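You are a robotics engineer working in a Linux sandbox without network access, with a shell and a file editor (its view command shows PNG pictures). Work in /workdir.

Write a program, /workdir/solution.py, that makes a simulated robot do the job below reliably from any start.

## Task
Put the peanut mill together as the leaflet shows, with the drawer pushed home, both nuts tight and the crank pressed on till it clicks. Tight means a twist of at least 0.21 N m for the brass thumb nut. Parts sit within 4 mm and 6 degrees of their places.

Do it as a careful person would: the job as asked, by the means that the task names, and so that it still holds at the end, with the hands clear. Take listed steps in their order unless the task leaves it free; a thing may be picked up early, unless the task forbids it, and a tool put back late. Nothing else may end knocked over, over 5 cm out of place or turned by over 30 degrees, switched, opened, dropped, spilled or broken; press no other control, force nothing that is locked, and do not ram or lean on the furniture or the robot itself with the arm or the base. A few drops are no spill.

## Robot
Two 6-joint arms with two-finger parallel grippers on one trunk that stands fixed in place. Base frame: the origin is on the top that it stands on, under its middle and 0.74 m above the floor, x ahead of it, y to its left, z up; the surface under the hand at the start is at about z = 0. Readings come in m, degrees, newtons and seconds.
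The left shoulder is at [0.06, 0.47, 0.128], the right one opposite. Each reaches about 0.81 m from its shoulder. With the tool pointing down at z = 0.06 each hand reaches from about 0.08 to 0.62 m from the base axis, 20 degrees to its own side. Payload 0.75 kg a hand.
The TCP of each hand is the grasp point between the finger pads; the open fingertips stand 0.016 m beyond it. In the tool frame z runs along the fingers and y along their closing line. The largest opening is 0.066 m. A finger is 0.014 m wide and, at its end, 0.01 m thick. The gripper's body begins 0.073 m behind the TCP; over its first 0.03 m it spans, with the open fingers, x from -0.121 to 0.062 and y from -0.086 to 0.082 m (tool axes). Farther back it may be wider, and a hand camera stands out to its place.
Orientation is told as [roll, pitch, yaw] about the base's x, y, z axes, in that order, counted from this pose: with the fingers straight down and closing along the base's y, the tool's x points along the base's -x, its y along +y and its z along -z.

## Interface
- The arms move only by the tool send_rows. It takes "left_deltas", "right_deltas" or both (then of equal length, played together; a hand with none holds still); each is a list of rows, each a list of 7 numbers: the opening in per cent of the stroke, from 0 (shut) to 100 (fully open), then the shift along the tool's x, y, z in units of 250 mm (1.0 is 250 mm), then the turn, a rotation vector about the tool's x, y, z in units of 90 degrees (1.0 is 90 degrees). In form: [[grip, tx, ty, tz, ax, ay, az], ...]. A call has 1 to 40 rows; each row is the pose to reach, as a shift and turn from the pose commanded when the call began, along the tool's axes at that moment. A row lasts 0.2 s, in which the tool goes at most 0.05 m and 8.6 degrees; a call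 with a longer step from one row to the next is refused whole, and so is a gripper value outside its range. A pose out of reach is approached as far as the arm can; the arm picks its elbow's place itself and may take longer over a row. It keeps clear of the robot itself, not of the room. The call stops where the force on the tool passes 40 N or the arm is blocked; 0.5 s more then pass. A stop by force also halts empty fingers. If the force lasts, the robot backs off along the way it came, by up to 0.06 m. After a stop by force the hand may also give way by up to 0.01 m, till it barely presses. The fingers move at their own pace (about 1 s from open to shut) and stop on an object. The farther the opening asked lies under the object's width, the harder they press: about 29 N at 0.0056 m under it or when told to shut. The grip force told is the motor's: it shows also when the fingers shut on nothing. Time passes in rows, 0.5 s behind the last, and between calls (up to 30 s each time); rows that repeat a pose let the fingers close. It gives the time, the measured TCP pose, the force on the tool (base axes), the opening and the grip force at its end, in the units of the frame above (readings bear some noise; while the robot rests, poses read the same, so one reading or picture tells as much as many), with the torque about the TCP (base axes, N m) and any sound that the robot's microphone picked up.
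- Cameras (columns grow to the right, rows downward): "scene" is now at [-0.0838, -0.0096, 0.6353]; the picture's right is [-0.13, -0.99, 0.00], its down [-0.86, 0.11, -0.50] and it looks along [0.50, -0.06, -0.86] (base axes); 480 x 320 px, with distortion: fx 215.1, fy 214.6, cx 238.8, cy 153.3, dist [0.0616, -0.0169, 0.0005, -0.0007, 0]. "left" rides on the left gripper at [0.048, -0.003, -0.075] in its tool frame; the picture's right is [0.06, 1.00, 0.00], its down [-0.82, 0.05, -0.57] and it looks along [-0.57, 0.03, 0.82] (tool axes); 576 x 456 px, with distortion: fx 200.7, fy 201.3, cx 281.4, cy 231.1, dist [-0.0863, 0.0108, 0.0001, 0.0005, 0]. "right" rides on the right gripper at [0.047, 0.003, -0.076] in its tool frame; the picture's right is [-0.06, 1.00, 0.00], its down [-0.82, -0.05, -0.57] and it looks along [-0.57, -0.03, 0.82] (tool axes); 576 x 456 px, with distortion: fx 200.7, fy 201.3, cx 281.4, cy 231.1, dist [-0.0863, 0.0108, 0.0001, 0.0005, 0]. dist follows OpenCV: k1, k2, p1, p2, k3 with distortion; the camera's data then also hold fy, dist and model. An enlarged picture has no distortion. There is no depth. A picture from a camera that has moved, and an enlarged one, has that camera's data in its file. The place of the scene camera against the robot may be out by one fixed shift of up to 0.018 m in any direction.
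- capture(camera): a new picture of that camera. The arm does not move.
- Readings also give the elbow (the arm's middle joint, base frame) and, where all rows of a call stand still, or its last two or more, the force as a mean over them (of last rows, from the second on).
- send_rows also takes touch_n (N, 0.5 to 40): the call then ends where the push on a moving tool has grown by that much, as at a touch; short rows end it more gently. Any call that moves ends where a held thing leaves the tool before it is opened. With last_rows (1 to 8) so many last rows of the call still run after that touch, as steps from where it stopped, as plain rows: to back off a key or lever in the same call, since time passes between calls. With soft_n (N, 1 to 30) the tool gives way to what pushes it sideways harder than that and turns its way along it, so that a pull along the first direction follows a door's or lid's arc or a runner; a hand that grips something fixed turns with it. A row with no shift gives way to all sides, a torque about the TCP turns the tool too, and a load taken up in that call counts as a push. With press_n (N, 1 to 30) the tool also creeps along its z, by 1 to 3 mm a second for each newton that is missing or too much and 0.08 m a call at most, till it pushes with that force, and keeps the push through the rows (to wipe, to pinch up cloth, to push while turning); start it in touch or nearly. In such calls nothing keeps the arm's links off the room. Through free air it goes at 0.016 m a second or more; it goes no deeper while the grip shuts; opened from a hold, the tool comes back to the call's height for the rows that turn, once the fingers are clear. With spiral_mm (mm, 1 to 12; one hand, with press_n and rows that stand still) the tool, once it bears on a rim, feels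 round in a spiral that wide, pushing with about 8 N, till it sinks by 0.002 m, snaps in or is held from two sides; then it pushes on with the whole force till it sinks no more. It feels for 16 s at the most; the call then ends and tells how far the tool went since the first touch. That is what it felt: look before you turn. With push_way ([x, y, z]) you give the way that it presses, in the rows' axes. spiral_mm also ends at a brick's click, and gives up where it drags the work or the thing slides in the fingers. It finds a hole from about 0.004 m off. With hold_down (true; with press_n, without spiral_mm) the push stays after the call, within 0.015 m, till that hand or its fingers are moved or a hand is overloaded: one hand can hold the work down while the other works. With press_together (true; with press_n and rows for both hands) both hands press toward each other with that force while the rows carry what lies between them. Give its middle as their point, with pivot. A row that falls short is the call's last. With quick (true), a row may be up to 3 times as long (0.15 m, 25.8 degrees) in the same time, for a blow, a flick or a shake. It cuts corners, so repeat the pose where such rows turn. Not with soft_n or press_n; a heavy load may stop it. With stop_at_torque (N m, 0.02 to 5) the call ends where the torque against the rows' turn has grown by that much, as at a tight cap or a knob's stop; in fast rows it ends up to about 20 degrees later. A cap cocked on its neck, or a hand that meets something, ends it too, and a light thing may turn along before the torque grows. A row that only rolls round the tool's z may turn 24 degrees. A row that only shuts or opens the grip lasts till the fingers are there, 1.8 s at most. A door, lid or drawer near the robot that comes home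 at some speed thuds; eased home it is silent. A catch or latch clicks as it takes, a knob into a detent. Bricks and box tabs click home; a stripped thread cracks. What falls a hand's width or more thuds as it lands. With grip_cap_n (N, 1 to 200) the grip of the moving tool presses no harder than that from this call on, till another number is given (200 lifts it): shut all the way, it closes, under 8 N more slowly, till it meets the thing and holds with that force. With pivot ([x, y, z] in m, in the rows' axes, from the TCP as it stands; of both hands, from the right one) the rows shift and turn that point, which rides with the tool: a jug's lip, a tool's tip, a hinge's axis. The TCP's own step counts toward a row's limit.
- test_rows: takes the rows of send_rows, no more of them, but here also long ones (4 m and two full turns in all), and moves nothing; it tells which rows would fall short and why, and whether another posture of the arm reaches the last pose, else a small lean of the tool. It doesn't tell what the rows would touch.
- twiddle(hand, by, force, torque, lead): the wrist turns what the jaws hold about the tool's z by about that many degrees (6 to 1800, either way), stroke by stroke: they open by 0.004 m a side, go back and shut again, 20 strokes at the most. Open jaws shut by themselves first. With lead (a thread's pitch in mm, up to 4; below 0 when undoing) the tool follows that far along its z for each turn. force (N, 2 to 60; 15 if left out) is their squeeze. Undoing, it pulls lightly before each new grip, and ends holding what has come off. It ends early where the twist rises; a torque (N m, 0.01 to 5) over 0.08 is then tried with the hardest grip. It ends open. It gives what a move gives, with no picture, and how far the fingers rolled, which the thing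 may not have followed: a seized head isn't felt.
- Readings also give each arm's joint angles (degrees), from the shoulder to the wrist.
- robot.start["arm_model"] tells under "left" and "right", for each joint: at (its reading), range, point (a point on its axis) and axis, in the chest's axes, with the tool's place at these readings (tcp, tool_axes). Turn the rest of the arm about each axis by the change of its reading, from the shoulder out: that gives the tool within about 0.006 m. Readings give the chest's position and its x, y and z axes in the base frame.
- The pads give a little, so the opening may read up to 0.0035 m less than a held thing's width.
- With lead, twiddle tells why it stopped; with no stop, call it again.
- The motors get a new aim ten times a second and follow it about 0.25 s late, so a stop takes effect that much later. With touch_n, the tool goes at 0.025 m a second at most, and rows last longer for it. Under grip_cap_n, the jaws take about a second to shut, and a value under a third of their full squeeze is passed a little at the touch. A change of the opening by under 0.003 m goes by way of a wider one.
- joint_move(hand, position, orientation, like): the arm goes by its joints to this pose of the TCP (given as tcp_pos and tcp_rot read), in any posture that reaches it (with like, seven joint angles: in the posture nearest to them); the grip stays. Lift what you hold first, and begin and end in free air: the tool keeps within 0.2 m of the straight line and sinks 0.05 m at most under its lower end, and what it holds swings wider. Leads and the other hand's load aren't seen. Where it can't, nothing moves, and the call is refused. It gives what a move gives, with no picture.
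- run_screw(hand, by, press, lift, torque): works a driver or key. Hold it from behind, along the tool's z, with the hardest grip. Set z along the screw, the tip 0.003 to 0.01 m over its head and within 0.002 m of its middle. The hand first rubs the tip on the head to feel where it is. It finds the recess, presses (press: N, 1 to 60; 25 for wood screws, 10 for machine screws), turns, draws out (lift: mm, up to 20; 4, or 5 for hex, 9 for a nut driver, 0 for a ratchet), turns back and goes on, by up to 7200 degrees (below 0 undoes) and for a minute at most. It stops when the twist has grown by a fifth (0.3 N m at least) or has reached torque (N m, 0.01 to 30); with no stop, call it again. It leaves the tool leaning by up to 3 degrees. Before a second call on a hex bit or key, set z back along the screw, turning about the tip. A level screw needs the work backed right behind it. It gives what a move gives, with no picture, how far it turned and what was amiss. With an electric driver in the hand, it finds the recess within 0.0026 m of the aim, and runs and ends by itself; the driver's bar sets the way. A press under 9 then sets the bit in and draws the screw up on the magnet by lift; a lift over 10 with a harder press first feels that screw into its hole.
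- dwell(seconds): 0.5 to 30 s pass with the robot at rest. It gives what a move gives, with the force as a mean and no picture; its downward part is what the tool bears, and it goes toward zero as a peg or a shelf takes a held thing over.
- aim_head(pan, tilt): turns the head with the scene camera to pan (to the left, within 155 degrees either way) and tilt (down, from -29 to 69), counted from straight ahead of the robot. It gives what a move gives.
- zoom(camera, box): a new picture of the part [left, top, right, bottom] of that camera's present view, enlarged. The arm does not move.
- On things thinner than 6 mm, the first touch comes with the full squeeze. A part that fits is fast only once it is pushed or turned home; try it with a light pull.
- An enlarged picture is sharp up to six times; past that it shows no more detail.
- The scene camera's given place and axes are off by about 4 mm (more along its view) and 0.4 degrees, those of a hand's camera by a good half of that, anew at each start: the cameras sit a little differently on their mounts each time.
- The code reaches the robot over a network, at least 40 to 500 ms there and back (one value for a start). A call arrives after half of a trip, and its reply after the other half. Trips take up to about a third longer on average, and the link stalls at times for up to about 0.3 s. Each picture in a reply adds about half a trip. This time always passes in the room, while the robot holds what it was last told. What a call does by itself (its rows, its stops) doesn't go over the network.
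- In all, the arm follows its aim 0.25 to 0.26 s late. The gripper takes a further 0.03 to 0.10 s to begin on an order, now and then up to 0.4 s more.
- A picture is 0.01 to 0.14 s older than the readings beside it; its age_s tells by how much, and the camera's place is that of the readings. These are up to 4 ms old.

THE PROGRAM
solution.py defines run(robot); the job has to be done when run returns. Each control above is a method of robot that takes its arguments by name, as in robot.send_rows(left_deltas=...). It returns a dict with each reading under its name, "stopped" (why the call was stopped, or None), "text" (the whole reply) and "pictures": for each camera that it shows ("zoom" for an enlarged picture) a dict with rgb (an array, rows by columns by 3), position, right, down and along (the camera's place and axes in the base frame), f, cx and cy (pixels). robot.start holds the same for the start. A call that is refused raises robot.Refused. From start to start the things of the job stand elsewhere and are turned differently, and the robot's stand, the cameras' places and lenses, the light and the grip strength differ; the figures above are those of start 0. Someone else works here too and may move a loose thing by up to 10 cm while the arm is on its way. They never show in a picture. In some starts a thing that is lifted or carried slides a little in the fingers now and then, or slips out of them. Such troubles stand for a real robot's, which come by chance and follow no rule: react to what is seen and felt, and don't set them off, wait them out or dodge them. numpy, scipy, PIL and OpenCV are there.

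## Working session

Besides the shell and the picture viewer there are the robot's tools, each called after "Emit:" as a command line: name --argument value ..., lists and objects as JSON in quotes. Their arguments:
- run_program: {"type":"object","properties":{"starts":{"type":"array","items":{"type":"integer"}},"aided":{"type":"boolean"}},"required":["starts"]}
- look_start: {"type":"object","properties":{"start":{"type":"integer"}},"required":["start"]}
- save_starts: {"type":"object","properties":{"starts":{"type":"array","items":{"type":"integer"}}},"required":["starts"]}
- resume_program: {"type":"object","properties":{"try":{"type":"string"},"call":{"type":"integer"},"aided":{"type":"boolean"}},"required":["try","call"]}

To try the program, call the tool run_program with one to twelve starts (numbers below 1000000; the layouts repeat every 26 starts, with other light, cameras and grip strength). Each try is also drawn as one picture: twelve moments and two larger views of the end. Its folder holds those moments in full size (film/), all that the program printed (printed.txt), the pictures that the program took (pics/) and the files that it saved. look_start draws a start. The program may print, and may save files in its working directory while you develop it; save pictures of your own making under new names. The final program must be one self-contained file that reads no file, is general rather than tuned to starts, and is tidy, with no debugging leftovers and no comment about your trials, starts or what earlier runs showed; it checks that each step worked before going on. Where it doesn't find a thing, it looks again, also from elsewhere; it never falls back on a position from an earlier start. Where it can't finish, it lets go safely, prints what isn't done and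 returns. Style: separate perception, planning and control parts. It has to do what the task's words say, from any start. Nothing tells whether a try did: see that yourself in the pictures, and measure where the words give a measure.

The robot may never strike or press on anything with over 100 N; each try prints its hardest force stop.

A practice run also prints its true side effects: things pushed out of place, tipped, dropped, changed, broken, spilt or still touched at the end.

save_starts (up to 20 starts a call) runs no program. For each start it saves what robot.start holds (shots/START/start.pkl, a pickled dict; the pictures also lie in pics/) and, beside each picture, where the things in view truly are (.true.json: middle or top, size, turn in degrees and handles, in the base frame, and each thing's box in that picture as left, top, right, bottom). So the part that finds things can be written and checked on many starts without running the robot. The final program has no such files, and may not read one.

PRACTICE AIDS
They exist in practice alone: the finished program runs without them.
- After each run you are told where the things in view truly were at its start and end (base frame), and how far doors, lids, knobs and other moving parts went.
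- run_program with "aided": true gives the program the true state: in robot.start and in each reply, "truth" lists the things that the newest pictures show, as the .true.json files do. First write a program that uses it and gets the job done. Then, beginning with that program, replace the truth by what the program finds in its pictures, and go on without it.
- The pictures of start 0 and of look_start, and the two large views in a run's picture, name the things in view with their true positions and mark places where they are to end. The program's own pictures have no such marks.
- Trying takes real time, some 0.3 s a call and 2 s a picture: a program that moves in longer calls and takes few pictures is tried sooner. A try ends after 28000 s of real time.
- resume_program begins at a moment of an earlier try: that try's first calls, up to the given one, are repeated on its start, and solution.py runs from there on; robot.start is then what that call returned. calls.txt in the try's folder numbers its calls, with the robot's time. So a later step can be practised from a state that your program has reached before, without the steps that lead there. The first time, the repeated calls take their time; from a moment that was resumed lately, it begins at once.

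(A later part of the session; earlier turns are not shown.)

```bash
cd /workdir; cat dev/arm.py dev/link.py dev/head.py dev/geo.py
```

```text
# ----------------------------------------------------------------------------
# Control: moving an arm
# ----------------------------------------------------------------------------
FULL_GAP = 66 * MM
TREMOR = np.radians(0.16)
ROLL_STEP = 23.0


def dead_band(chain, q):
    """How far a command has to lead each joint before it moves; the shoulder's grows with the load on it."""
    points = chain.links(q)[1]
    return np.radians([0.31, 0.05 + 1.5 * np.linalg.norm((points[4] - points[1])[:2]), 0.45, 0.18, 0.18, 0.23])


class Friction:
    """Learns each soft joint's sag and the size of its dead band from moves in free air (a Kalman filter)."""

    def __init__(self):
        self.sag, self.scale = np.zeros(6), np.ones(6)
        self.P = np.array([np.diag([np.radians(0.4), 0.2]) ** 2] * 6)

    def loosen(self, sag, scale=0.0):
        self.P[:, 0, 0] += np.radians(sag) ** 2
        self.P[:, 1, 1] += scale ** 2

    def learn(self, lead, sense, band):
        """Take in by how much the command leads the joints at the end of a move."""
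        surprise = lead - self.sag - sense * band * self.scale
        H, noise = np.c_[np.ones(6), sense * band], (TREMOR + band * (1 - np.abs(sense))) ** 2
        if np.any(surprise ** 2 > 16 * (np.einsum("ja,jab,jb->j", H, self.P, H) + noise)):
            self.loosen(np.degrees(surprise))
        PH = np.einsum("jab,jb->ja", self.P, H)
        gain = PH / (np.sum(H * PH, 1) + noise)[:, None]
        self.scale = np.clip(self.scale + gain[:, 1] * surprise, 0.5, 1.8)
        self.sag = self.sag + gain[:, 0] * surprise
        self.P -= gain[:, :, None] * PH[:, None, :]


class Arm:
    """One arm. Poses given to it are true ones: it allows for the joints' offsets and for their friction."""

    def __init__(self, link, hand):
        self.link, self.hand = link, hand
        self.belief, self.chain = link.belief, link.chains[hand]
        self.friction, self.sense = Friction(), np.zeros(6)
        self.aim = self.angles.copy()
        self.opening = FULL_GAP

    @property
    def angles(self):
        return self.belief.angles[self.hand]

    @property
    def true_angles(self):
        return self.angles + self.belief.joint_error(self.hand)

    @property
    def pose(self):
        return self.belief.pose(self.hand)

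    @property
    def gap(self):
        return self.link.gap(self.hand)

    @property
    def squeeze(self):
        return self.link.readings[self.hand + "_grip_force"]

    def send(self, poses, openings=None, **options):
        """Send rows, given as poses relative to the commanded pose."""
        grips = np.clip(100 * np.array(openings or [self.opening] * len(poses)) / FULL_GAP, 0, 100)
        rows = [np.r_[grip, pose.p / 0.25, rotvec_of(pose.R) / (np.pi / 2)].tolist() for grip, pose in zip(grips, poses)]
        return self.link.call("send_rows", **{self.hand + "_deltas": rows}, **options)

    def set_opening(self, opening):
        self.opening = opening
        self.friction.loosen(0.15)
        return self.send([Pose()] * 2)

    def lead(self, q):
        return self.friction.sag + self.sense * self.friction.scale * dead_band(self.chain, q)

    def forget_aim(self):
        """A stop sets the command to the measured pose."""
        self.friction.loosen(0.3)
        self.aim = self.angles.copy()

    def check(self, reply):
        if reply["stopped"]:
            self.forget_aim()
            raise Trouble(f"the {self.hand} arm was stopped: {reply['stopped']}")

    def follow(self, path, touching=False, **options):
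        """Go through the true joint angles of the path."""
        targets = np.array(path) - self.belief.joint_error(self.hand)
        before, commands = self.angles.copy(), []
        for previous, target in zip([before, *targets], targets):
            self.sense = np.clip(self.sense + (target - previous) / (0.4 * TREMOR), -1, 1)
            commands.append(target + self.lead(target))
        commands = self._subdivided(commands) + commands[-1:]
        for first in range(0, len(commands), 40):
            part, origin = commands[first:first + 40], self.chain.forward(self.aim).inv()
            reply = self.send([origin * self.chain.forward(q) for q in part], **options)
            self.aim = part[-1]
            self.check(reply)
        moved = np.linalg.norm(self.angles - before)
        self.friction.loosen(0.9 * moved, 0.06 * moved)
        if not touching:
            self.friction.learn(self.aim - self.angles, self.sense, dead_band(self.chain, self.angles))
        return reply

    def _subdivided(self, commands):
        """The commands with more put between them where a step would be too long for one row."""
        result = []
        for a, b in zip([self.aim, *commands], commands):
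            step = self.chain.forward(b).minus(self.chain.forward(a))
            pieces = int(max(np.linalg.norm(step[:3]) / 0.042, np.linalg.norm(step[3:]) / 0.13)) + 1
            result += list(np.linspace(a, b, pieces + 1)[1:])
        return result

    def glide(self, *goals, speed=0.04, touching=False):
        """Move the tool in straight lines through the goals, at about that many metres a second."""
        path = [self.true_angles]
        for goal in goals:
            path += straight_path(self.chain, path[-1], goal, speed)
        return self.follow(path[1:], touching)

    def miss(self, goal, point=(0, 0, 0)):
        """How far a point of the tool is from its place (m), a turn counting by its effect at 40 mm."""
        pose = self.pose
        return np.hypot(np.linalg.norm(pose(point) - goal(point)), 0.04 * np.linalg.norm(goal.minus(pose)[3:]))

    def settle(self, goal, tolerance=1.6 * MM, speed=0.04):
        """Move to a pose in free air and correct it a few times."""
        for _ in range(3):
            if self.miss(goal) > tolerance:
                self.glide(goal, speed=speed)

    def roll(self, pose, *steps):
        """Aim at the pose and roll the wrist by each (degrees, opening) of the steps, the fingers moving first.

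        Rolling shakes the other joints' friction loose, so their commands get no lead.
        """
        q = self.chain.inverse(pose, self.true_angles)
        if q is None:
            raise Trouble("a pose is out of reach")
        self.sense, free = np.zeros(6), steps[-1][1] > self.gap or len(steps) > 1
        start = np.r_[(q - self.belief.joint_error(self.hand) + self.lead(q))[:5], self.aim[5]]
        shift = self.chain.forward(self.aim).inv() * self.chain.forward(start)
        rows, openings, turned = [Pose()], [steps[0][1]], 0.0
        for degrees, self.opening in steps:
            angles = np.linspace(turned, turned + degrees, int(np.ceil(abs(degrees) / ROLL_STEP)) + 1)
            rows += [shift * Pose(R=about(EZ, angle)) for angle in (*angles, angles[-1])]
            openings += [self.opening] * (len(angles) + 1)
            turned = angles[-1]
        reply = self.send(rows, openings)
        way = np.sign(self.chain.links(start)[2][5] @ self.chain.forward(start).R[:, 2])
        self.aim = start + np.eye(6)[5] * way * np.radians(turned)
        self.check(reply)
        if free:
            lead = np.r_[(self.aim - self.angles)[:5], self.friction.sag[5]]
            self.friction.loosen(0.1)
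            self.friction.learn(lead, self.sense, dead_band(self.chain, q))

    def twist_until(self, torque, degrees):
        """Shut the fingers and roll the wrist, by so many degrees at most. Returns whether it met that torque."""
        angles, self.opening = np.linspace(0, degrees, int(degrees / 7) + 2), 0.0
        reply = self.send([Pose(R=about(EZ, angle)) for angle in (0, *angles)], stop_at_torque=torque)
        if reply["stopped"]:
            self.forget_aim()
        else:
            self.aim = self.chain.inverse(self.chain.forward(self.aim) * Pose(R=about(EZ, degrees)), self.angles)
        return "torque" in (reply["stopped"] or "")
# ----------------------------------------------------------------------------
# Control: the link to the robot
# ----------------------------------------------------------------------------
class Link:
    """Makes the robot's calls and passes the newest joint readings on to the belief."""

    def __init__(self, robot):
        self.robot, self.readings, self.sounds = robot, robot.start, ""
        self.chains = {hand: Chain(robot.start, hand) for hand in HANDS}
        self.belief = Belief(self.chains, {hand: self._angles(hand) for hand in HANDS})

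    def _angles(self, hand):
        """The joint readings, refined by the finer reading of the tool's pose."""
        rough = np.radians(self.readings[hand + "_joint angles"])[Chain.MOVING]
        fine = self.chains[hand].inverse(read_pose(self.readings, hand), rough)
        return rough if fine is None or np.abs(fine - rough).max() > 0.05 else fine

    def call(self, name, **arguments):
        try:
            reply = getattr(self.robot, name)(**arguments)
        except self.robot.Refused as refusal:
            raise Trouble(f"the robot refused a call: {refusal}") from refusal
        if "clock" in reply:
            self.readings = reply
            self.sounds += "".join(line for line in reply["text"].splitlines() if line.startswith("heard"))
            for hand in HANDS:
                self.belief.read_joints(hand, self._angles(hand))
        return reply

    def gap(self, hand):
        return self.readings[hand + "_finger_gap"]
"""Put the peanut mill together as its leaflet shows.

Perception fits the outlines of the parts to the pictures and keeps one Kalman filter over the parts,
the cameras and the arms' errors. Planning picks grasps and paths that are in reach and clear of
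everything else. Control moves the soft joints with their friction allowed for. The job checks every
step by sight or feel and repeats it where it has not worked.
"""
from dataclasses import dataclass
from functools import cached_property

import cv2
import numpy as np
from scipy.spatial import ConvexHull
from scipy.spatial.transform import Rotation

HANDS = ("left", "right")


class Trouble(Exception):
    """A step did not work."""
# ----------------------------------------------------------------------------
# Geometry
# ----------------------------------------------------------------------------
MM = 0.001
EX, EY, EZ = np.eye(3)
TOOL_DOWN = np.diag([-1.0, 1.0, -1.0])


def vec(*values):
    return np.array(values, float)


def unit(v):
    return v / (np.linalg.norm(v, axis=-1, keepdims=True) + 1e-12)


def rot(rotvec):
    return Rotation.from_rotvec(np.array(rotvec, float)).as_matrix()


def rotvec_of(matrix):
    return Rotation.from_matrix(matrix).as_rotvec()


def about(axis, degrees):
    return rot(np.asarray(axis, float) * np.radians(degrees))


def rot_between(a, b):
    """The smallest rotation that takes direction a to direction b."""
    axis = np.cross(a, b)
    return rot(unit(axis) * np.arctan2(np.linalg.norm(axis), a @ b))


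def wrap(degrees, period=360.0):
    return (degrees + period / 2) % period - period / 2


class Pose:
    """A rigid frame: rotation matrix R and origin p."""

    def __init__(self, p=(0, 0, 0), R=None):
        self.p = np.array(p, float)
        self.R = np.eye(3) if R is None else np.array(R, float)

    def __mul__(self, other):
        return Pose(self.p + self.R @ other.p, self.R @ other.R)

    def __call__(self, points):
        return np.asarray(points, float) @ self.R.T + self.p

    def inv(self):
        return Pose(-self.R.T @ self.p, self.R.T)

    def shifted(self, offset):
        return Pose(self.p + offset, self.R)

    def nudged(self, step):
        """Shift by step[:3] and turn about the own origin by step[3:], both in the outer axes."""
        return Pose(self.p + step[:3], rot(step[3:]) @ self.R)

    def minus(self, other):
        """The step by which `other` has to be nudged to become this pose."""
        return np.r_[self.p - other.p, rotvec_of(self.R @ other.R.T)]

    @property
    def yaw(self):
        return np.degrees(np.arctan2(self.R[1, 0], self.R[0, 0]))

    @property
    def lean(self):
        return np.degrees(np.arccos(np.clip(self.R[2, 2], -1, 1)))


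def upright(p, yaw=0.0):
    return Pose(p, about(EZ, yaw))
```

```bash
cd /workdir; cat dev/plan.py dev/parts.py dev/kin.py dev/sight.py
```

```text
# ----------------------------------------------------------------------------
# Planning: paths, clearance and grasps
# ----------------------------------------------------------------------------
ROW_TIME = 0.2
SAG_ROOM = 18 * MM
AWKWARD = 12.0
SHARED_AREA = vec(0.06, -0.06), vec(0.16, 0.06)
PINCH = vec(2.5, 0, 9) * MM


def tool_axes(azimuth, lean=0.0, roll=0.0):
    """Fingers that point down and lean toward the azimuth; with no roll the camera is on the low side."""
    return about(EZ, azimuth) @ about(EY, -lean) @ TOOL_DOWN @ about(EZ, roll)


def bearing(source, target):
    return np.degrees(np.arctan2(target[1] - source[1], target[0] - source[0]))


def straight_path(chain, q, goal, speed, goal_angles=None):
    """Joint angles, one set for each row, that take the tool along a straight line and ease in and out."""
    start = chain.forward(q)
    end = chain.inverse(goal, q) if goal_angles is None else goal_angles
    if end is None:
        raise Trouble("a pose is out of reach")
    length = max(np.linalg.norm(goal.p - start.p), 0.2 * np.abs(end - q).max())
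    count = int(1.3 * length / (speed * ROW_TIME)) + 2
    path = []
    for t in np.arange(1, count + 1) / count:
        share = 0.4 * t + 0.3 * (1 - np.cos(np.pi * t))
        between = q + share * (end - q)
        R = chain.forward(between).R
        along = unit(start.R[:, 2] + share * (goal.R[:, 2] - start.R[:, 2]))
        angles = chain.inverse(Pose(start.p + share * (goal.p - start.p), rot_between(R[:, 2], along) @ R), between)
        path.append(between if angles is None or np.abs(angles - between).max() > 0.8 else angles)
    return path


class Planner:
    """Judges poses of a hand against the arm's reach and against everything that is known to stand around."""

    def __init__(self, sight):
        self.sight, self.belief, self.chains = sight, sight.belief, sight.link.chains
        feet = [Thing(ARM_FOOT, Pose(chain.shoulder * vec(1, 1, 0))) for chain in self.chains.values()]
        self.fixtures = np.concatenate([thing.cloud(10 * MM) for thing in (Thing(POLE, Pose()), *feet)])

    def obstacles(self, *without):
        return np.concatenate([self.fixtures] + [thing.cloud(8 * MM) for thing in self.sight.things(*without)])

    @staticmethod
    def clearance(solids, pose, obstacles):
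        near = obstacles[np.linalg.norm(obstacles - pose.p, axis=1) < 0.26]
        local = pose.inv()(near)
        return min(solid.distance(local).min(initial=0.1) for solid in solids)

    def strain(self, hand, pose):
        """A cost that grows toward the limits of the arm's reach and toward a straight wrist."""
        q = self.chains[hand].natural(pose)
        if q is None:
            return np.inf
        elbow, forearm, wrist, roll = np.abs(np.degrees(q[2:]))
        excess = vec((55 - elbow) / 15, (elbow - 150) / 15, (forearm - 60) / 30, (22 - wrist) / 10, (roll - 150) / 10)
        return np.sum(np.maximum(excess, 0) ** 2)

    def cost(self, hand, poses, gap, obstacles):
        """How awkward it is for the hand to take these poses."""
        solids, total = gripper(gap), 0.0
        for pose in poses:
            room = min(self.clearance(solids[:2], pose, obstacles) + 8 * MM, self.clearance(solids[2:], pose, obstacles),
                       min(pose(solid.corners)[:, 2].min() for solid in solids[2:]) - 15 * MM)
            total += self.strain(hand, pose) + (max(0.0, 20 * MM - room) / (7 * MM)) ** 2
        return total

    def best_grasp(self, hand, name, part, later_cost=lambda grasp: 0.0):
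        """The least awkward way to take the part at that pose, and its cost."""
        obstacles = self.obstacles(hand, name)
        rated = [(grasp.penalty + later_cost(grasp) + self.cost(
            hand, [part * grasp.tool, backed_off(part * grasp.tool, grasp.standoff)], grasp.opening, obstacles), grasp)
            for grasp in grasps_for(name)]
        return min(rated, key=lambda pair: pair[0])

    def reaches(self, hand, name):
        return self.best_grasp(hand, name, self.belief.pose(name))[0] < AWKWARD

    def meeting_place(self, name, giver, taker, view):
        """A bare spot of the table that both hands reach, and the giver's azimuth there."""
        (x0, y0), (x1, y1) = SHARED_AREA
        obstacles, disc = self.obstacles(name, *HANDS), level_steps(np.linspace(-22, 22, 7) * MM)[:, :3]
        rated = []
        for spot in (Pose((x, y, 0)) for x in np.arange(x0, x1, 0.01) for y in np.arange(y0, y1, 0.01)):
            room = np.linalg.norm(obstacles[obstacles[:, 2] < 0.06, :2] - spot.p[:2], axis=1).min()
            bare = view.has_colour(view.project(spot(disc)), WALNUT).mean()
            reach = max(np.linalg.norm((spot.p - chain.shoulder)[:2]) for chain in self.chains.values())
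            rated.append((reach - min(room, 0.045) - 0.05 * bare, spot))
        best = []
        for _, spot in sorted(rated, key=lambda pair: pair[0])[:8:2]:
            (giving, grasp), (taking, _) = (self.best_grasp(hand, name, spot) for hand in (giver, taker))
            best.append((giving + taking, spot, bearing(grasp.tool.R[:, 0], (0, 0))))
        return min(best, key=lambda entry: entry[0])[1:]

    def route(self, hand, goal, load=None):
        """Joint angles that take the hand up and across to a place over the goal, clear of everything."""
        chain, q = self.chains[hand], self.belief.angles[hand] + self.belief.joint_error(hand)
        start = chain.forward(q)
        solids, obstacles = gripper(FULL_GAP), self.obstacles(hand, load)
        if load is not None:
            solids = solids + [Block(start.inv()(self.sight.thing(load).cloud(20 * MM)) / MM, UNKNOWN)]
        for height in min(start.p[2], goal.p[2]) + np.r_[-1, np.arange(0, 0.25, 0.015)]:
            ends = [Pose(np.r_[pose.p[:2], max(pose.p[2], height)], pose.R)
                    for pose in (start, goal.shifted(SAG_ROOM * EZ))]
            first, last = chain.inverse(ends[0], q), chain.natural(ends[1])
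            if first is None or last is None:
                break
            across = straight_path(chain, first, ends[1], 0.13, last)
            rooms = [self.clearance(solids, chain.forward(angles), obstacles) for angles in (first, *across)]
            if min(rooms) >= min(25 * MM, rooms[0] - 3 * MM, rooms[-1] - 3 * MM) and min(rooms) > 4 * MM:
                return (straight_path(chain, q, ends[0], 0.1) if ends[0].p[2] > start.p[2] else []) + across
        raise Trouble(f"there is no free way for the {hand} hand")
# ----------------------------------------------------------------------------
# Planning: how each part is held and where it goes
# ----------------------------------------------------------------------------
@dataclass
class Grasp:
    """A hand's pose in the part's frame, the opening to come with, and how wide the part is there."""
    tool: Pose
    opening: float
    width: float
    standoff: float
    penalty: float = 0.0


@dataclass
class Seat:
    """A part's place in the mill's frame, and the heights at which it has to find its way as it comes down."""
    place: Pose
    entries: tuple
    guides: tuple


def seat_at(place, entries=(), guides=()):
    return Seat(Pose(vec(*place) * MM), tuple(vec(*entries) * MM), guides)


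SEATS = {"drawer": seat_at((-56.1, 0, 14)),
         "ring": seat_at((0, 0, 74), [81.1]),
         "spindle": seat_at((0, 0, 76), [125.2], ["ring"]),
         "hopper": seat_at((0, 0, 96), [194, 110]),
         "near nut": seat_at((0, STUD_Y, 100.3), [110], ["hopper"]),
         "far nut": seat_at((0, -STUD_Y, 100.3), [110], ["hopper"]),
         "cover": seat_at((0, 0, 145), [194, 178], ["hopper", "spindle"]),
         "crank": seat_at((0, 0, 178), [194], ["cover", "spindle"])}


def pinching(point, axes, pinch=PINCH):
    """The tool's pose that has the middle of its pads at the point (mm)."""
    return Pose(vec(*point) * MM - axes @ pinch, axes)


def grasps_for(name):
    """The ways to take a part that stands upright."""
    circle = range(0, 360, 15)
    if name == "drawer":
        return [Grasp(pinching((22, side * 38.3, 30), tool_axes(0)), 30 * MM, 3.4 * MM, 50 * MM, 0.3 * (side < 0))
                for side in (1, -1)]
    if name == "ring":
        return [Grasp(pinching((0, 0, 19), tool_axes(turn, 25)), FULL_GAP, 56 * MM, 45 * MM) for turn in circle]
    if name == "spindle":
        return [Grasp(pinching((0, 0, 58), tool_axes(turn, 30)), 50 * MM, 18 * MM, 55 * MM) for turn in circle]
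    if name == "hopper":
        return [Grasp(pinching(about(EZ, turn) @ vec(-41, 0, 44), tool_axes(turn, 16, -90)), 28 * MM, 4 * MM,
                      50 * MM) for turn in circle]
    if name == "cover":
        return [Grasp(pinching((0, 0, 21.5), tool_axes(turn, 30)), 56 * MM, 30 * MM, 45 * MM) for turn in circle]
    if name == "crank":
        return [Grasp(pinching((0, 0, 13), tool_axes(90, 20)), 50 * MM, 25.8 * MM, 45 * MM)]
    return [nut_grasp(turn) for turn in circle]


def nut_grasp(turn):
    return Grasp(pinching((0, 0, 15), tool_axes(turn), PINCH * EZ), 48 * MM, 27.6 * MM, 45 * MM)


def backed_off(tool, distance):
    return tool.shifted(-distance * tool.R[:, 2])


def tool_for(place, tool_in_part, azimuth=None):
    """The tool's pose that puts the part at the place; a round part is turned so as to give the azimuth."""
    tool = place * tool_in_part
    if azimuth is None:
        return tool
    turn = about(place.R[:, 2], azimuth - bearing(tool.R[:, 0], (0, 0)))
    return Pose(place.p + turn @ (tool.p - place.p), turn @ tool.R)


def drawer_entry(depth, swing):
    """The drawer's pose in the mill's frame with its back `depth` (mm) inside; it comes in askew by `swing`."""
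    turn = swing * np.clip((25 - depth) / 25, 0, 1)
    inside = max(0.0, depth + 40 * abs(np.sin(np.radians(turn))))
    back = vec(-56.1 + depth, inside * np.tan(np.radians(turn)) / 2, 16.5) * MM
    return upright(back, turn) * Pose(vec(-97, 0, 0) * MM)


def drawer_depths(swing):
    return [-10 - 40 * abs(np.sin(np.radians(swing))), 0, 12, 25, 50]
# ----------------------------------------------------------------------------
# Planning: arm kinematics
# ----------------------------------------------------------------------------
class Chain:
    """Forward and inverse kinematics of one arm, in the base frame, with six joint angles in radians."""

    MOVING = [0, 1, 3, 4, 5, 6]

    def __init__(self, start, hand):
        model = start["arm_model"][hand]
        chest = Pose(start["chest position"], Rotation.from_matrix(np.array(start["chest axes"]).T).as_matrix())
        self.rest = np.radians(model["at"])[self.MOVING]
        self.limits = np.radians(model["range"])[self.MOVING]
        self.points = chest(np.array(model["point"])[self.MOVING])
        self.axes = unit(np.array(model["axis"])[self.MOVING] @ chest.R.T)
        self.tool = chest * Pose(model["tcp"], Rotation.from_matrix(np.array(model["tool_axes"]).T).as_matrix())
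        self.shoulder = self.points[1]

    def links(self, q):
        """The tool's pose and each joint's point and axis."""
        turns = Rotation.from_rotvec(self.axes * (q - self.rest)[:, None]).as_matrix()
        R, p = np.eye(3), np.zeros(3)
        points, axes = np.zeros((6, 3)), np.zeros((6, 3))
        for j, turn in enumerate(turns):
            points[j], axes[j] = R @ self.points[j] + p, R @ self.axes[j]
            R = R @ turn
            p = points[j] - R @ self.points[j]
        return Pose(p, R) * self.tool, points, axes

    def forward(self, q):
        return self.links(q)[0]

    def jacobian(self, q):
        tool, points, axes = self.links(q)
        return np.c_[np.cross(axes, tool.p - points), axes].T

    def natural(self, pose):
        """The joint angles that give the pose with the elbow up and the forearm not rolled over, or None."""
        wrist = pose.p - 0.2 * pose.R[:, 2] - self.shoulder
        q = np.radians([0, 0, 90, 0, 70, 0])
        q[0] = np.arctan2(wrist[1], wrist[0]) * np.sign(self.axes[0, 2])
        tool, _, axes = self.links(q)
        q[5] = rotvec_of(rot_between(pose.R[:, 2], tool.R[:, 2]) @ pose.R @ tool.R.T) @ axes[5]
        return self.inverse(pose, q)

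    def inverse(self, pose, q):
        """The joint angles nearest to q that give the pose, or None."""
        scale = vec(1, 1, 1, 0.2, 0.2, 0.2)
        for _ in range(40):
            error = pose.minus(self.forward(q)) * scale
            if np.linalg.norm(error) < 1e-6:
                inside = np.all(q > self.limits[:, 0] + 0.02) and np.all(q < self.limits[:, 1] - 0.02)
                return q if inside else None
            J = self.jacobian(q) * scale[:, None]
            step = np.linalg.solve(J.T @ J + 1e-6 * np.eye(6), J.T @ error)
            q = q + step * min(1.0, 0.4 / np.abs(step).max())
        return None


def read_pose(readings, hand):
    turn = Rotation.from_euler("xyz", readings[hand + "_tcp_rot"], degrees=True).as_matrix()
    return Pose(readings[hand + "_tcp_pos"], turn @ TOOL_DOWN)
# ----------------------------------------------------------------------------
# Perception: taking pictures and measuring the parts in them
# ----------------------------------------------------------------------------
SURE, LIKELY = 0.68, 0.5
FINEST_PIXEL = 0.3 * MM
TABLE_HALVES = {"left": (vec(-0.04, -0.06), vec(0.35, 0.42)), "right": (vec(-0.04, -0.42), vec(0.35, 0.06))}


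class Sight:
    def __init__(self, link):
        self.link, self.belief = link, link.belief
        self.lenses = {camera: View(picture) for camera, picture in link.robot.start["pictures"].items()}
        self.belief.put("scene camera", self.lenses["scene"].pose, spread(9, 0.45, 0.45))
        for hand in HANDS:
            self.belief.put(hand + " camera", self.lenses[hand].pose, spread(2.3, 0.25, 0.25), hand)

    def thing(self, name):
        solids = gripper(self.link.gap(name)) if name in HANDS else SHAPES[name].solids
        return Thing(solids, self.belief.pose(name))

    def things(self, *without):
        names = [name for name in SHAPES if self.belief.knows(name)] + list(HANDS)
        return [self.thing(name) for name in names if name not in without]

    def picture(self, camera, points, margin=0.0):
        """An enlarged picture that shows the points, with that margin (m) around them."""
        lens = self.lenses[camera]
        lens.pose = self.belief.pose(camera + " camera")
        around = np.concatenate([points + margin * way for way in (*np.eye(3), *-np.eye(3))])
        uv = np.clip(lens.project(around), 0, lens.size)
        low, high = uv.min(0), uv.max(0)
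        finest = lens.f[0] * FINEST_PIXEL / np.linalg.norm(points.mean(0) - lens.pose.p)
        half = lens.size / 2 * np.clip(max(*(high - low) / lens.size, finest), 1 / 6, 0.95)
        middle = np.clip((low + high) / 2, half, lens.size - half)
        reply = self.link.call("zoom", camera=camera, box=[float(v) for v in (*(middle - half), *(middle + half))])
        view = View(reply["pictures"]["zoom"], camera + " camera")
        if camera in HANDS:
            tool = view.pose * self.belief.nominal[view.camera].inv()
            angles = self.link.chains[camera].inverse(tool, self.belief.angles[camera])
            if angles is not None:
                self.belief.read_joints(camera, angles)
        view.pose = self.belief.pose(view.camera)
        return view

    def measure(self, view, name, slack=None):
        """Fit a thing in the view and take that in. If it is not where it should be, allow it `slack`.

        A hand stands for its own fingers. Returns whether the thing was seen.
        """
        view.pose = self.belief.pose(view.camera)
        thing = Thing(fingertips(self.link.gap(name)), self.belief.pose(name)) if name in HANDS else self.thing(name)
        others, prior = self.things(name), self.belief.doubt(name, view.camera)
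        fit, moved = hunt_pose(view, thing, prior, others), False
        if fit.support < SURE and slack is not None:
            wide = hunt_pose(view, thing, prior + slack, others)
            if wide.support > fit.support + 0.08:
                fit, moved = wide, True
        if fit.support < LIKELY or fit.count < 20:
            return False
        if moved:
            self.belief.loosen(name, slack)
        self.belief.absorb(name, view.camera, fit)
        return True

    def survey(self, area):
        low, high = area
        corners = [(x, y, z) for x in (low[0], high[0]) for y in (low[1], high[1]) for z in (0, 0.06)]
        return self.picture("scene", np.array(corners))

    def find(self, view, name, area):
        """Search the area of the table for a part and take in where it stands. Returns whether it was found."""
        view.pose = self.belief.pose(view.camera)
        shape, others = SHAPES[name], self.things(name)
        taken = [self.belief.pose(other).p for other in SHAPES if other != name and self.belief.knows(other)]
        for merit, pose in search_table(view, shape, area, others):
            if merit > LIKELY and all(np.linalg.norm(pose.p - place) > 22 * MM for place in taken):
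                standing = upright(np.r_[pose.p[:2], shape.stands_at], pose.yaw)
                self.belief.put(name, standing, spread((15, 15, 0.5 if name == "body" else 2), 0.15, 5))
                if self.measure(view, name):
                    return True
        self.belief.forget(name)
        return False
```

```bash
cd /workdir; cat dev/shapes.py dev/search.py dev/belief.py dev/mat.py
```

```text
# ----------------------------------------------------------------------------
# Perception: the shapes of the mill's parts (mm)
# ----------------------------------------------------------------------------
# The mill's frame lies on the table under the centre pin; the drawer goes in along +x.
STUD_Y = 82.0
BODY = [box((-89.4, 69.2), (-109.4, 109.4), (2, 13.3), IRON),
        box((-55, 56.9), (-98, 98), (60.8, 73.8), WALNUT),
        Lathe([(34, 74.2), (34, 81.1), (28.8, 81.1), (28.8, 74.2)], IRON),
        Lathe([(4, 74), (4, 123), (2, 125.2), (0, 125.2)], CHROME, rims=(1,), sides=(0,))]
for side in (-1, 1):
    BODY += [box((-54.1, 54.3), (side * 42, side * 96), (13.3, 60.8), WALNUT),
             Lathe([(9.85, 74.2), (9.85, 96), (0, 96)], IRON, (0, side * STUD_Y, 0)),
             Lathe([(4, 96), (4, 108), (3, 110), (0, 110)], CHROME, (0, side * STUD_Y, 0), rims=(1, 2), sides=(0,))]

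# A part's frame lies in the middle of its underside; the drawer's lies at the back of its front board.
ALONG_MINUS_X = np.array([[0, 0, -1], [0, 1, 0], [1, 0, 0]])
DRAWER = [box((-7.6, 0), (-47, 47), (0, 45), BEECH),
          box((0, 97), (36.6, 40), (0, 39.7), BEECH), box((0, 97), (-40, -36.6), (0, 39.7), BEECH),
          box((93.6, 97), (-40, 40), (0, 39.7), BEECH), box((0, 97), (-39, 39), (0, 3), BEECH, tracked=False),
          box((0, 3.4), (-39, 39), (0, 39.7), BEECH, tracked=False),
          Lathe([(4.7, 0), (4.7, 10.7), (9.6, 14.5), (9.6, 23), (8.1, 24.5), (0, 24.5)], BRASS, (-7.6, 0, 26.2),
                ALONG_MINUS_X, rims=(2, 3))]
RING = [Lathe([(28, 0), (28, 22), (19.4, 22), (19.4, 0), (28, 0)], IRON, rims=(0, 1, 2), sides=(0,))]
SPINDLE = [Lathe([(0, 0), (17.3, 0), (17.3, 4), (9, 26), (9, 102), (6, 102), (6, 116.5), (4.5, 118), (0, 118)],
                 CHROME, rims=(1, 4, 6), sides=(2, 3, 5))]
HOPPER = [box((-28, 28), (-95, 95), (0, 4), STEEL),
          Lathe([(23.1, 4), (45, 44.8), (45, 54.8), (42, 54.8), (42, 44.8), (20.2, 4.1), (0, 4.1)], STEEL,
                rims=(2, 3, 5), sides=(0, 1))]
HOPPER += [Lathe([(4.9, 4), (4.9, 4.1), (0, 4.1)], UNKNOWN, (0, side * 82, 0), rims=(1,), sides=())
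           for side in (-1, 1)]
COVER = [Lathe([(10, 0), (41, 0), (41, 6), (47, 6), (47, 10), (15, 10), (15, 26), (10, 26), (10, 0)], RED,
               rims=(3, 4, 5, 6, 7), sides=(3, 5))]
NUT = [Lathe([(4.5, 0), (9, 0), (9, 6.3), (13.6, 6.3), (13.6, 18), (4.5, 18), (4.5, 0)], BRASS,
             rims=(3, 4, 5), sides=(3,))]
CRANK = [Lathe([(0, 0), (12.9, 0), (12.9, 19.3), (11.9, 20.3), (0, 20.3)], IRON, rims=(1, 2), sides=(1,)),
         box((-7.4, 7.4), (-77.5, 0), (13.8, 19.5), IRON),
         Lathe([(5.7, 19.5), (7.3, 28.8), (13, 42), (12.7, 49), (10, 53), (0, 54)], WALNUT, (0, -70.2, 0),
               rims=(2, 3, 4), sides=(0, 1, 2))]


@dataclass
class Shape:
    """A part's solids and what a search needs: a round mark on it, and the turn after which it looks the same."""
    solids: list
    mark: list
    mark_at: np.ndarray
    period: float
    stands_at: float = 4 * MM


COLLAR_MARK = [BODY[2], box((-50, 50), (-50, 50), (60.8, 73.8), WALNUT, tracked=False)]
KNOB_MARK = [Lathe([(0, 18), (8, 18), (9.5, 23), (9.5, 29), (8, 34), (0, 35)], BRASS, rims=(2, 3), sides=())]
SHAPES = {"body": Shape(BODY, COLLAR_MARK, vec(0, 0, 0), 360, 0.0),
          "drawer": Shape(DRAWER, KNOB_MARK, vec(-26 * MM, 0, 0), 360),
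          "ring": Shape(RING, RING, vec(0, 0, 0), 0),
          "spindle": Shape(SPINDLE, SPINDLE, vec(0, 0, 0), 0),
          "hopper": Shape(HOPPER, HOPPER[1:2], vec(0, 0, 0), 180),
          "near nut": Shape(NUT, NUT, vec(0, 0, 0), 0),
          "far nut": Shape(NUT, NUT, vec(0, 0, 0), 0),
          "cover": Shape(COVER, COVER, vec(0, 0, 0), 0),
          "crank": Shape(CRANK, CRANK[:1], vec(0, 0, 0), 360)}


def fingertips(gap):
    """The outlines of a hand's fingers as its own camera sees them, in the tool's frame."""
    corners = [(-1.75, 0.3, 16.8), (7.9, 0.3, 16.8), (-1.75, 3.6, 16.8), (7.9, 3.6, 16.8),
               (-11.1, 2.3, -15), (14.8, 2.3, -15), (-11.1, 15.5, -15), (14.8, 15.5, -15)]
    return [Block([(x, side * (gap / MM / 2 + y), z) for x, y, z in corners], IRON, [(0, 1), (0, 4), (3, 7)])
            for side in (-1, 1)]


def gripper(gap):
    """The room that a hand takes up, in the tool's frame; the two fingers come first."""
    slices = [((-3, 9), (-0.3, 4.6), 17.5), ((-13, 16.5), (1.3, 17), -15), ((-28, 28), (4, 30), -48),
              ((-21, 21), (6, 30), -70)]
    fingers = [Block([(x, side * (gap / MM / 2 + y), z) for xs, ys, z in slices for x in xs for y in ys], FINGER)
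               for side in (-1, 1)]
    return fingers + HAND_BODY


HAND_BODY = [box((-21, 21), (-86, 86), (-100, -70), FINGER), box((21, 58), (-22, 22), (-105, -66), FINGER),
             box((-45, -21), (-25, 25), (-130, -80), FINGER), box((-121, -45), (-28, 28), (-135, -86), FINGER),
             box((-35, 35), (-35, 35), (-220, -100), FINGER)]

# The robot's fixed parts: the camera's pole at the origin and the foot of an arm under its shoulder.
POLE = [Lathe([(48, 0), (48, 43), (44, 45), (44, 57), (32, 60), (32, 102), (20, 104), (20, 300)], FINGER)]
ARM_FOOT = [Lathe([(115, 0), (115, 15), (70, 20), (70, 85), (55, 90), (55, 170)], FINGER)]
# ----------------------------------------------------------------------------
# Perception: searching the table for a part
# ----------------------------------------------------------------------------
GRID, TILE = 3 * MM, 30
ON_THE_TABLE = spread((4, 4, 2.5), 0.5, 5)


def level_steps(ticks):
    grid = np.stack(np.meshgrid(ticks, ticks, indexing="ij"), -1).reshape(-1, 2)
    return np.pad(grid, ((0, 0), (0, 4)))


def visible_surface(view, thing, others=(), side=12):
    """Points of the thing that the view shows, and their materials."""
    uv = view.project(thing.cloud(15 * MM))
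    ticks = [np.linspace(a, b, side + 2)[1:-1] for a, b in zip(uv.min(0), uv.max(0))]
    rays = view.rays(np.stack(np.meshgrid(*ticks), -1).reshape(-1, 2))
    depth, _, material = cast(view.pose.p, rays, [thing])
    seen = depth < cast(view.pose.p, rays, others)[0]
    return view.pose.p + rays[seen] * depth[seen, None], material[seen]


def likeness(view, thing, steps, blur):
    """How well the picture has the colours and the edges of the thing, for each of its level shifts."""
    points, materials = visible_surface(view, thing)
    scores = np.zeros(len(steps))
    if len(points) >= 8:
        colour = view.has_colour(view.project(points + steps[:, None, :3]), materials).mean(1)
        likely = colour > 0.25
        outline = Outline(view, thing) if likely.any() else ()
        if len(outline) >= 6:
            scores[likely] = colour[likely] * edge_scores(outline, thing.pose, steps[likely], blur, limit=70)
    return scores


def likely_spots(view, solids, area, height, count):
    """The places within the area (two corners) where the picture looks most like the round solids."""
    low, high = area
    tiles = np.ceil((high - low) / (GRID * TILE)).astype(int)
    steps = level_steps((np.arange(TILE) - (TILE - 1) / 2) * GRID)
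    scores = np.zeros(tiles * TILE, np.float32)
    for i, j in np.ndindex(*tiles):
        middle = np.r_[low + (vec(i, j) + 0.5) * GRID * TILE, height]
        tile = likeness(view, Thing(solids, Pose(middle)), steps, 1.5)
        scores[i * TILE:(i + 1) * TILE, j * TILE:(j + 1) * TILE] = tile.reshape(TILE, TILE)
    peaks = np.argwhere((scores == cv2.dilate(scores, np.ones((7, 7)))) & (scores > 0.03))
    peaks = sorted(peaks, key=lambda peak: -scores[tuple(peak)])
    spots = [np.r_[low + (peak + 0.5) * GRID, height] for peak in peaks]
    return [spot for spot in spots if np.all(spot[:2] < high)][:count]


def best_turn(view, shape, spot):
    """The part's likeliest pose with its round mark at the spot."""
    steps, best = level_steps(np.arange(-2, 3) * 2.5 * MM), (-1.0, None)
    for yaw in np.arange(0, shape.period, 7.5):
        pose = upright(spot, yaw) * Pose(-shape.mark_at)
        scores = likeness(view, Thing(shape.solids, pose), steps, 2.0)
        if scores.max() > best[0]:
            best = scores.max(), pose.nudged(steps[scores.argmax()])
    return best[1]


def colour_match(view, thing, others):
    points, materials = visible_surface(view, thing, others, side=26)
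    return float(view.has_colour(view.project(points), materials).mean()) if len(points) else 0.0


def search_table(view, shape, area, others):
    """Candidates (merit, pose) for a part that stands upright within the area, the best first."""
    found = []
    for spot in likely_spots(view, shape.mark, area, shape.stands_at, 4 if shape.period else 8):
        pose = best_turn(view, shape, spot) if shape.period else Pose(spot)
        fit = fit_pose(view, Thing(shape.solids, pose), ON_THE_TABLE, others, reaches=(5, 3, 2, 2))
        found.append((fit.support * colour_match(view, Thing(shape.solids, fit.pose), others), fit.pose))
    return sorted(found, key=lambda pair: -pair[0])
# ----------------------------------------------------------------------------
# Perception: what is known of the parts, the cameras and the arms
# ----------------------------------------------------------------------------
JOINT_OFFSETS = np.radians([0.7, 0.7, 0.8, 2.0, 1.5, 4.0])
JOINT_PLAY = np.radians(0.2)
MODEL_ERROR = spread(0.15, 0.12, 0.12)


class Belief:
    """A Kalman filter in which every entry has six numbers.

    Parts and cameras are nudges of a pose in their parent's frame (the base, a hand or the mill).
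    Each arm has the lasting offsets of its joints, and their play, which changes as they move.
    """

    def __init__(self, chains, angles):
        self.chains, self.angles = chains, dict(angles)
        self.slots, self.nominal, self.parent = {}, {}, {}
        self.x, self.P = np.zeros(0), np.zeros((0, 0))
        for hand in HANDS:
            self._restart(hand + " offsets", np.diag(JOINT_OFFSETS ** 2))
            self._restart(hand + " play", np.eye(6) * JOINT_PLAY ** 2)

    def _restart(self, name, covariance):
        if name not in self.slots:
            self.slots[name] = slice(len(self.x), len(self.x) + 6)
            self.x, self.P = np.pad(self.x, (0, 6)), np.pad(self.P, (0, 6))
        slot = self.slots[name]
        self.x[slot] = self.P[slot, :] = self.P[:, slot] = 0
        self.P[slot, slot] = covariance

    def put(self, name, pose, covariance, parent=None):
        """Know a thing anew; its pose and covariance are given in the base frame."""
        frame = Pose() if parent is None else self.pose(parent)
        turn = np.kron(np.eye(2), frame.R.T)
        self.nominal[name], self.parent[name] = frame.inv() * pose, parent
        self._restart(name, turn @ covariance @ turn.T)

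    def loosen(self, name, covariance):
        """Allow for a thing having moved in its parent's frame."""
        parent = self.parent[name]
        turn = np.eye(6) if parent is None else np.kron(np.eye(2), self.pose(parent).R.T)
        self.P[self.slots[name], self.slots[name]] += turn @ covariance @ turn.T

    def forget(self, name):
        self.nominal.pop(name, None)
        self.parent.pop(name, None)

    def knows(self, name):
        return name in self.nominal

    def read_joints(self, hand, angles):
        kept = np.exp(-np.abs(angles - self.angles[hand]) / 0.15)
        slot = self.slots[hand + " play"]
        self.x[slot] *= kept
        self.P[slot, :] *= kept[:, None]
        self.P[:, slot] *= kept
        self.P[slot, slot] += np.diag(1 - kept ** 2) * JOINT_PLAY ** 2
        self.angles[hand] = angles

    def joint_error(self, hand, x=None):
        x = self.x if x is None else x
        return x[self.slots[hand + " offsets"]] + x[self.slots[hand + " play"]]

    def pose(self, name, x=None):
        x = self.x if x is None else x
        if name in HANDS:
            return self.chains[name].forward(self.angles[name] + self.joint_error(name, x))
        local = self.nominal[name].nudged(x[self.slots[name]])
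        return local if self.parent[name] is None else self.pose(self.parent[name], x) * local

    def _entries(self, name):
        if name in HANDS:
            return {name + " offsets", name + " play"}
        return set() if name is None else {name} | self._entries(self.parent[name])

    def sensitivity(self, name, observer):
        """How the thing seems to be nudged, seen from the observer, for a change of each number."""
        pose, place = self.pose(name), self.pose(observer)
        H = np.zeros((6, len(self.x)))
        for entry in self._entries(name) ^ self._entries(observer):
            for k in range(self.slots[entry].start, self.slots[entry].stop):
                x = self.x.copy()
                x[k] += 1e-5
                H[:, k] = (place * self.pose(observer, x).inv() * self.pose(name, x)).minus(pose) / 1e-5
        return H

    def doubt(self, name, observer):
        """The covariance of the thing's pose as seen from the observer."""
        H = self.sensitivity(name, observer)
        return H @ self.P @ H.T + MODEL_ERROR

    def absorb(self, name, observer, fit):
        """Take in a fit that was made with doubt(name, observer) as its prior."""
        H = self.sensitivity(name, observer)
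        prior = H @ self.P @ H.T + MODEL_ERROR
        gain = self.P @ H.T @ np.linalg.inv(prior)
        self.x = self.x + gain @ fit.pose.minus(self.pose(name))
        self.P = self.P - gain @ (prior - fit.covariance) @ gain.T
        self.P = (self.P + self.P.T) / 2
# ----------------------------------------------------------------------------
# Perception: materials
# ----------------------------------------------------------------------------
TONE_FLOOR = 18.0
UNKNOWN, FINGER, GROUND, IRON, WALNUT, BEECH, BRASS, RED, STEEL, CHROME = range(10)

# The ground is a tray or the table. Shiny and unknown materials have no colour of their own.
COLOURS = {GROUND: [(185, 180, 160), (160, 120, 75)], IRON: [(55, 55, 56)], WALNUT: [(140, 85, 48)],
           BEECH: [(150, 110, 70)], BRASS: [(170, 130, 35)], RED: [(175, 50, 42)], STEEL: [(150, 150, 146)]}


def contrast_table():
    """For each pair of materials the direction in which the tone changes between them, or zeros."""
    table = np.zeros((10, 10, 3))
    tones = {material: np.log(np.array(colours) + TONE_FLOOR) for material, colours in COLOURS.items()}
    for a in tones:
        for b in tones:
            changes = tones[a] - tones[b]
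            if IRON not in (a, b):
                changes -= changes.mean(1, keepdims=True)
            way = unit(unit(changes).sum(0))
            if np.all(changes @ way > 0.25):
                table[a, b] = way
    return table


CONTRAST = contrast_table()


def colour_masks(tones):
    """Where a picture of the table (logarithms of red, green, blue) has the colour of each material."""
    warm, yellow, light = tones[..., 0] - tones[..., 1], tones[..., 1] - tones[..., 2], tones.mean(-1)
    grey = (np.abs(warm - 0.03) < 0.12) & (np.abs(yellow - 0.07) < 0.14)
    wood = (warm > 0.13) & (warm < 0.5) & (yellow > 0.18) & (yellow < 0.58)
    table, tray = np.median(light[wood]) if wood.any() else np.median(light), np.percentile(light, 92)
    masks = np.ones((10, *light.shape), np.float32)
    masks[IRON] = grey & (light < table - 0.12)
    masks[STEEL] = grey & (light > table - 0.3) & ((light < tray - 0.1) | (yellow < 0.08))
    masks[CHROME] = 0.4 * ((warm < 0.45) & (yellow < 0.5) & (light > table - 0.4) & (light < tray - 0.08)) * (1 + 1.5 * grey)
    masks[WALNUT] = masks[BEECH] = wood
    masks[BRASS] = (yellow > 0.5) & (warm < 0.5)
    masks[RED] = (warm > 0.55) & (yellow < 0.3)
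    return masks
```

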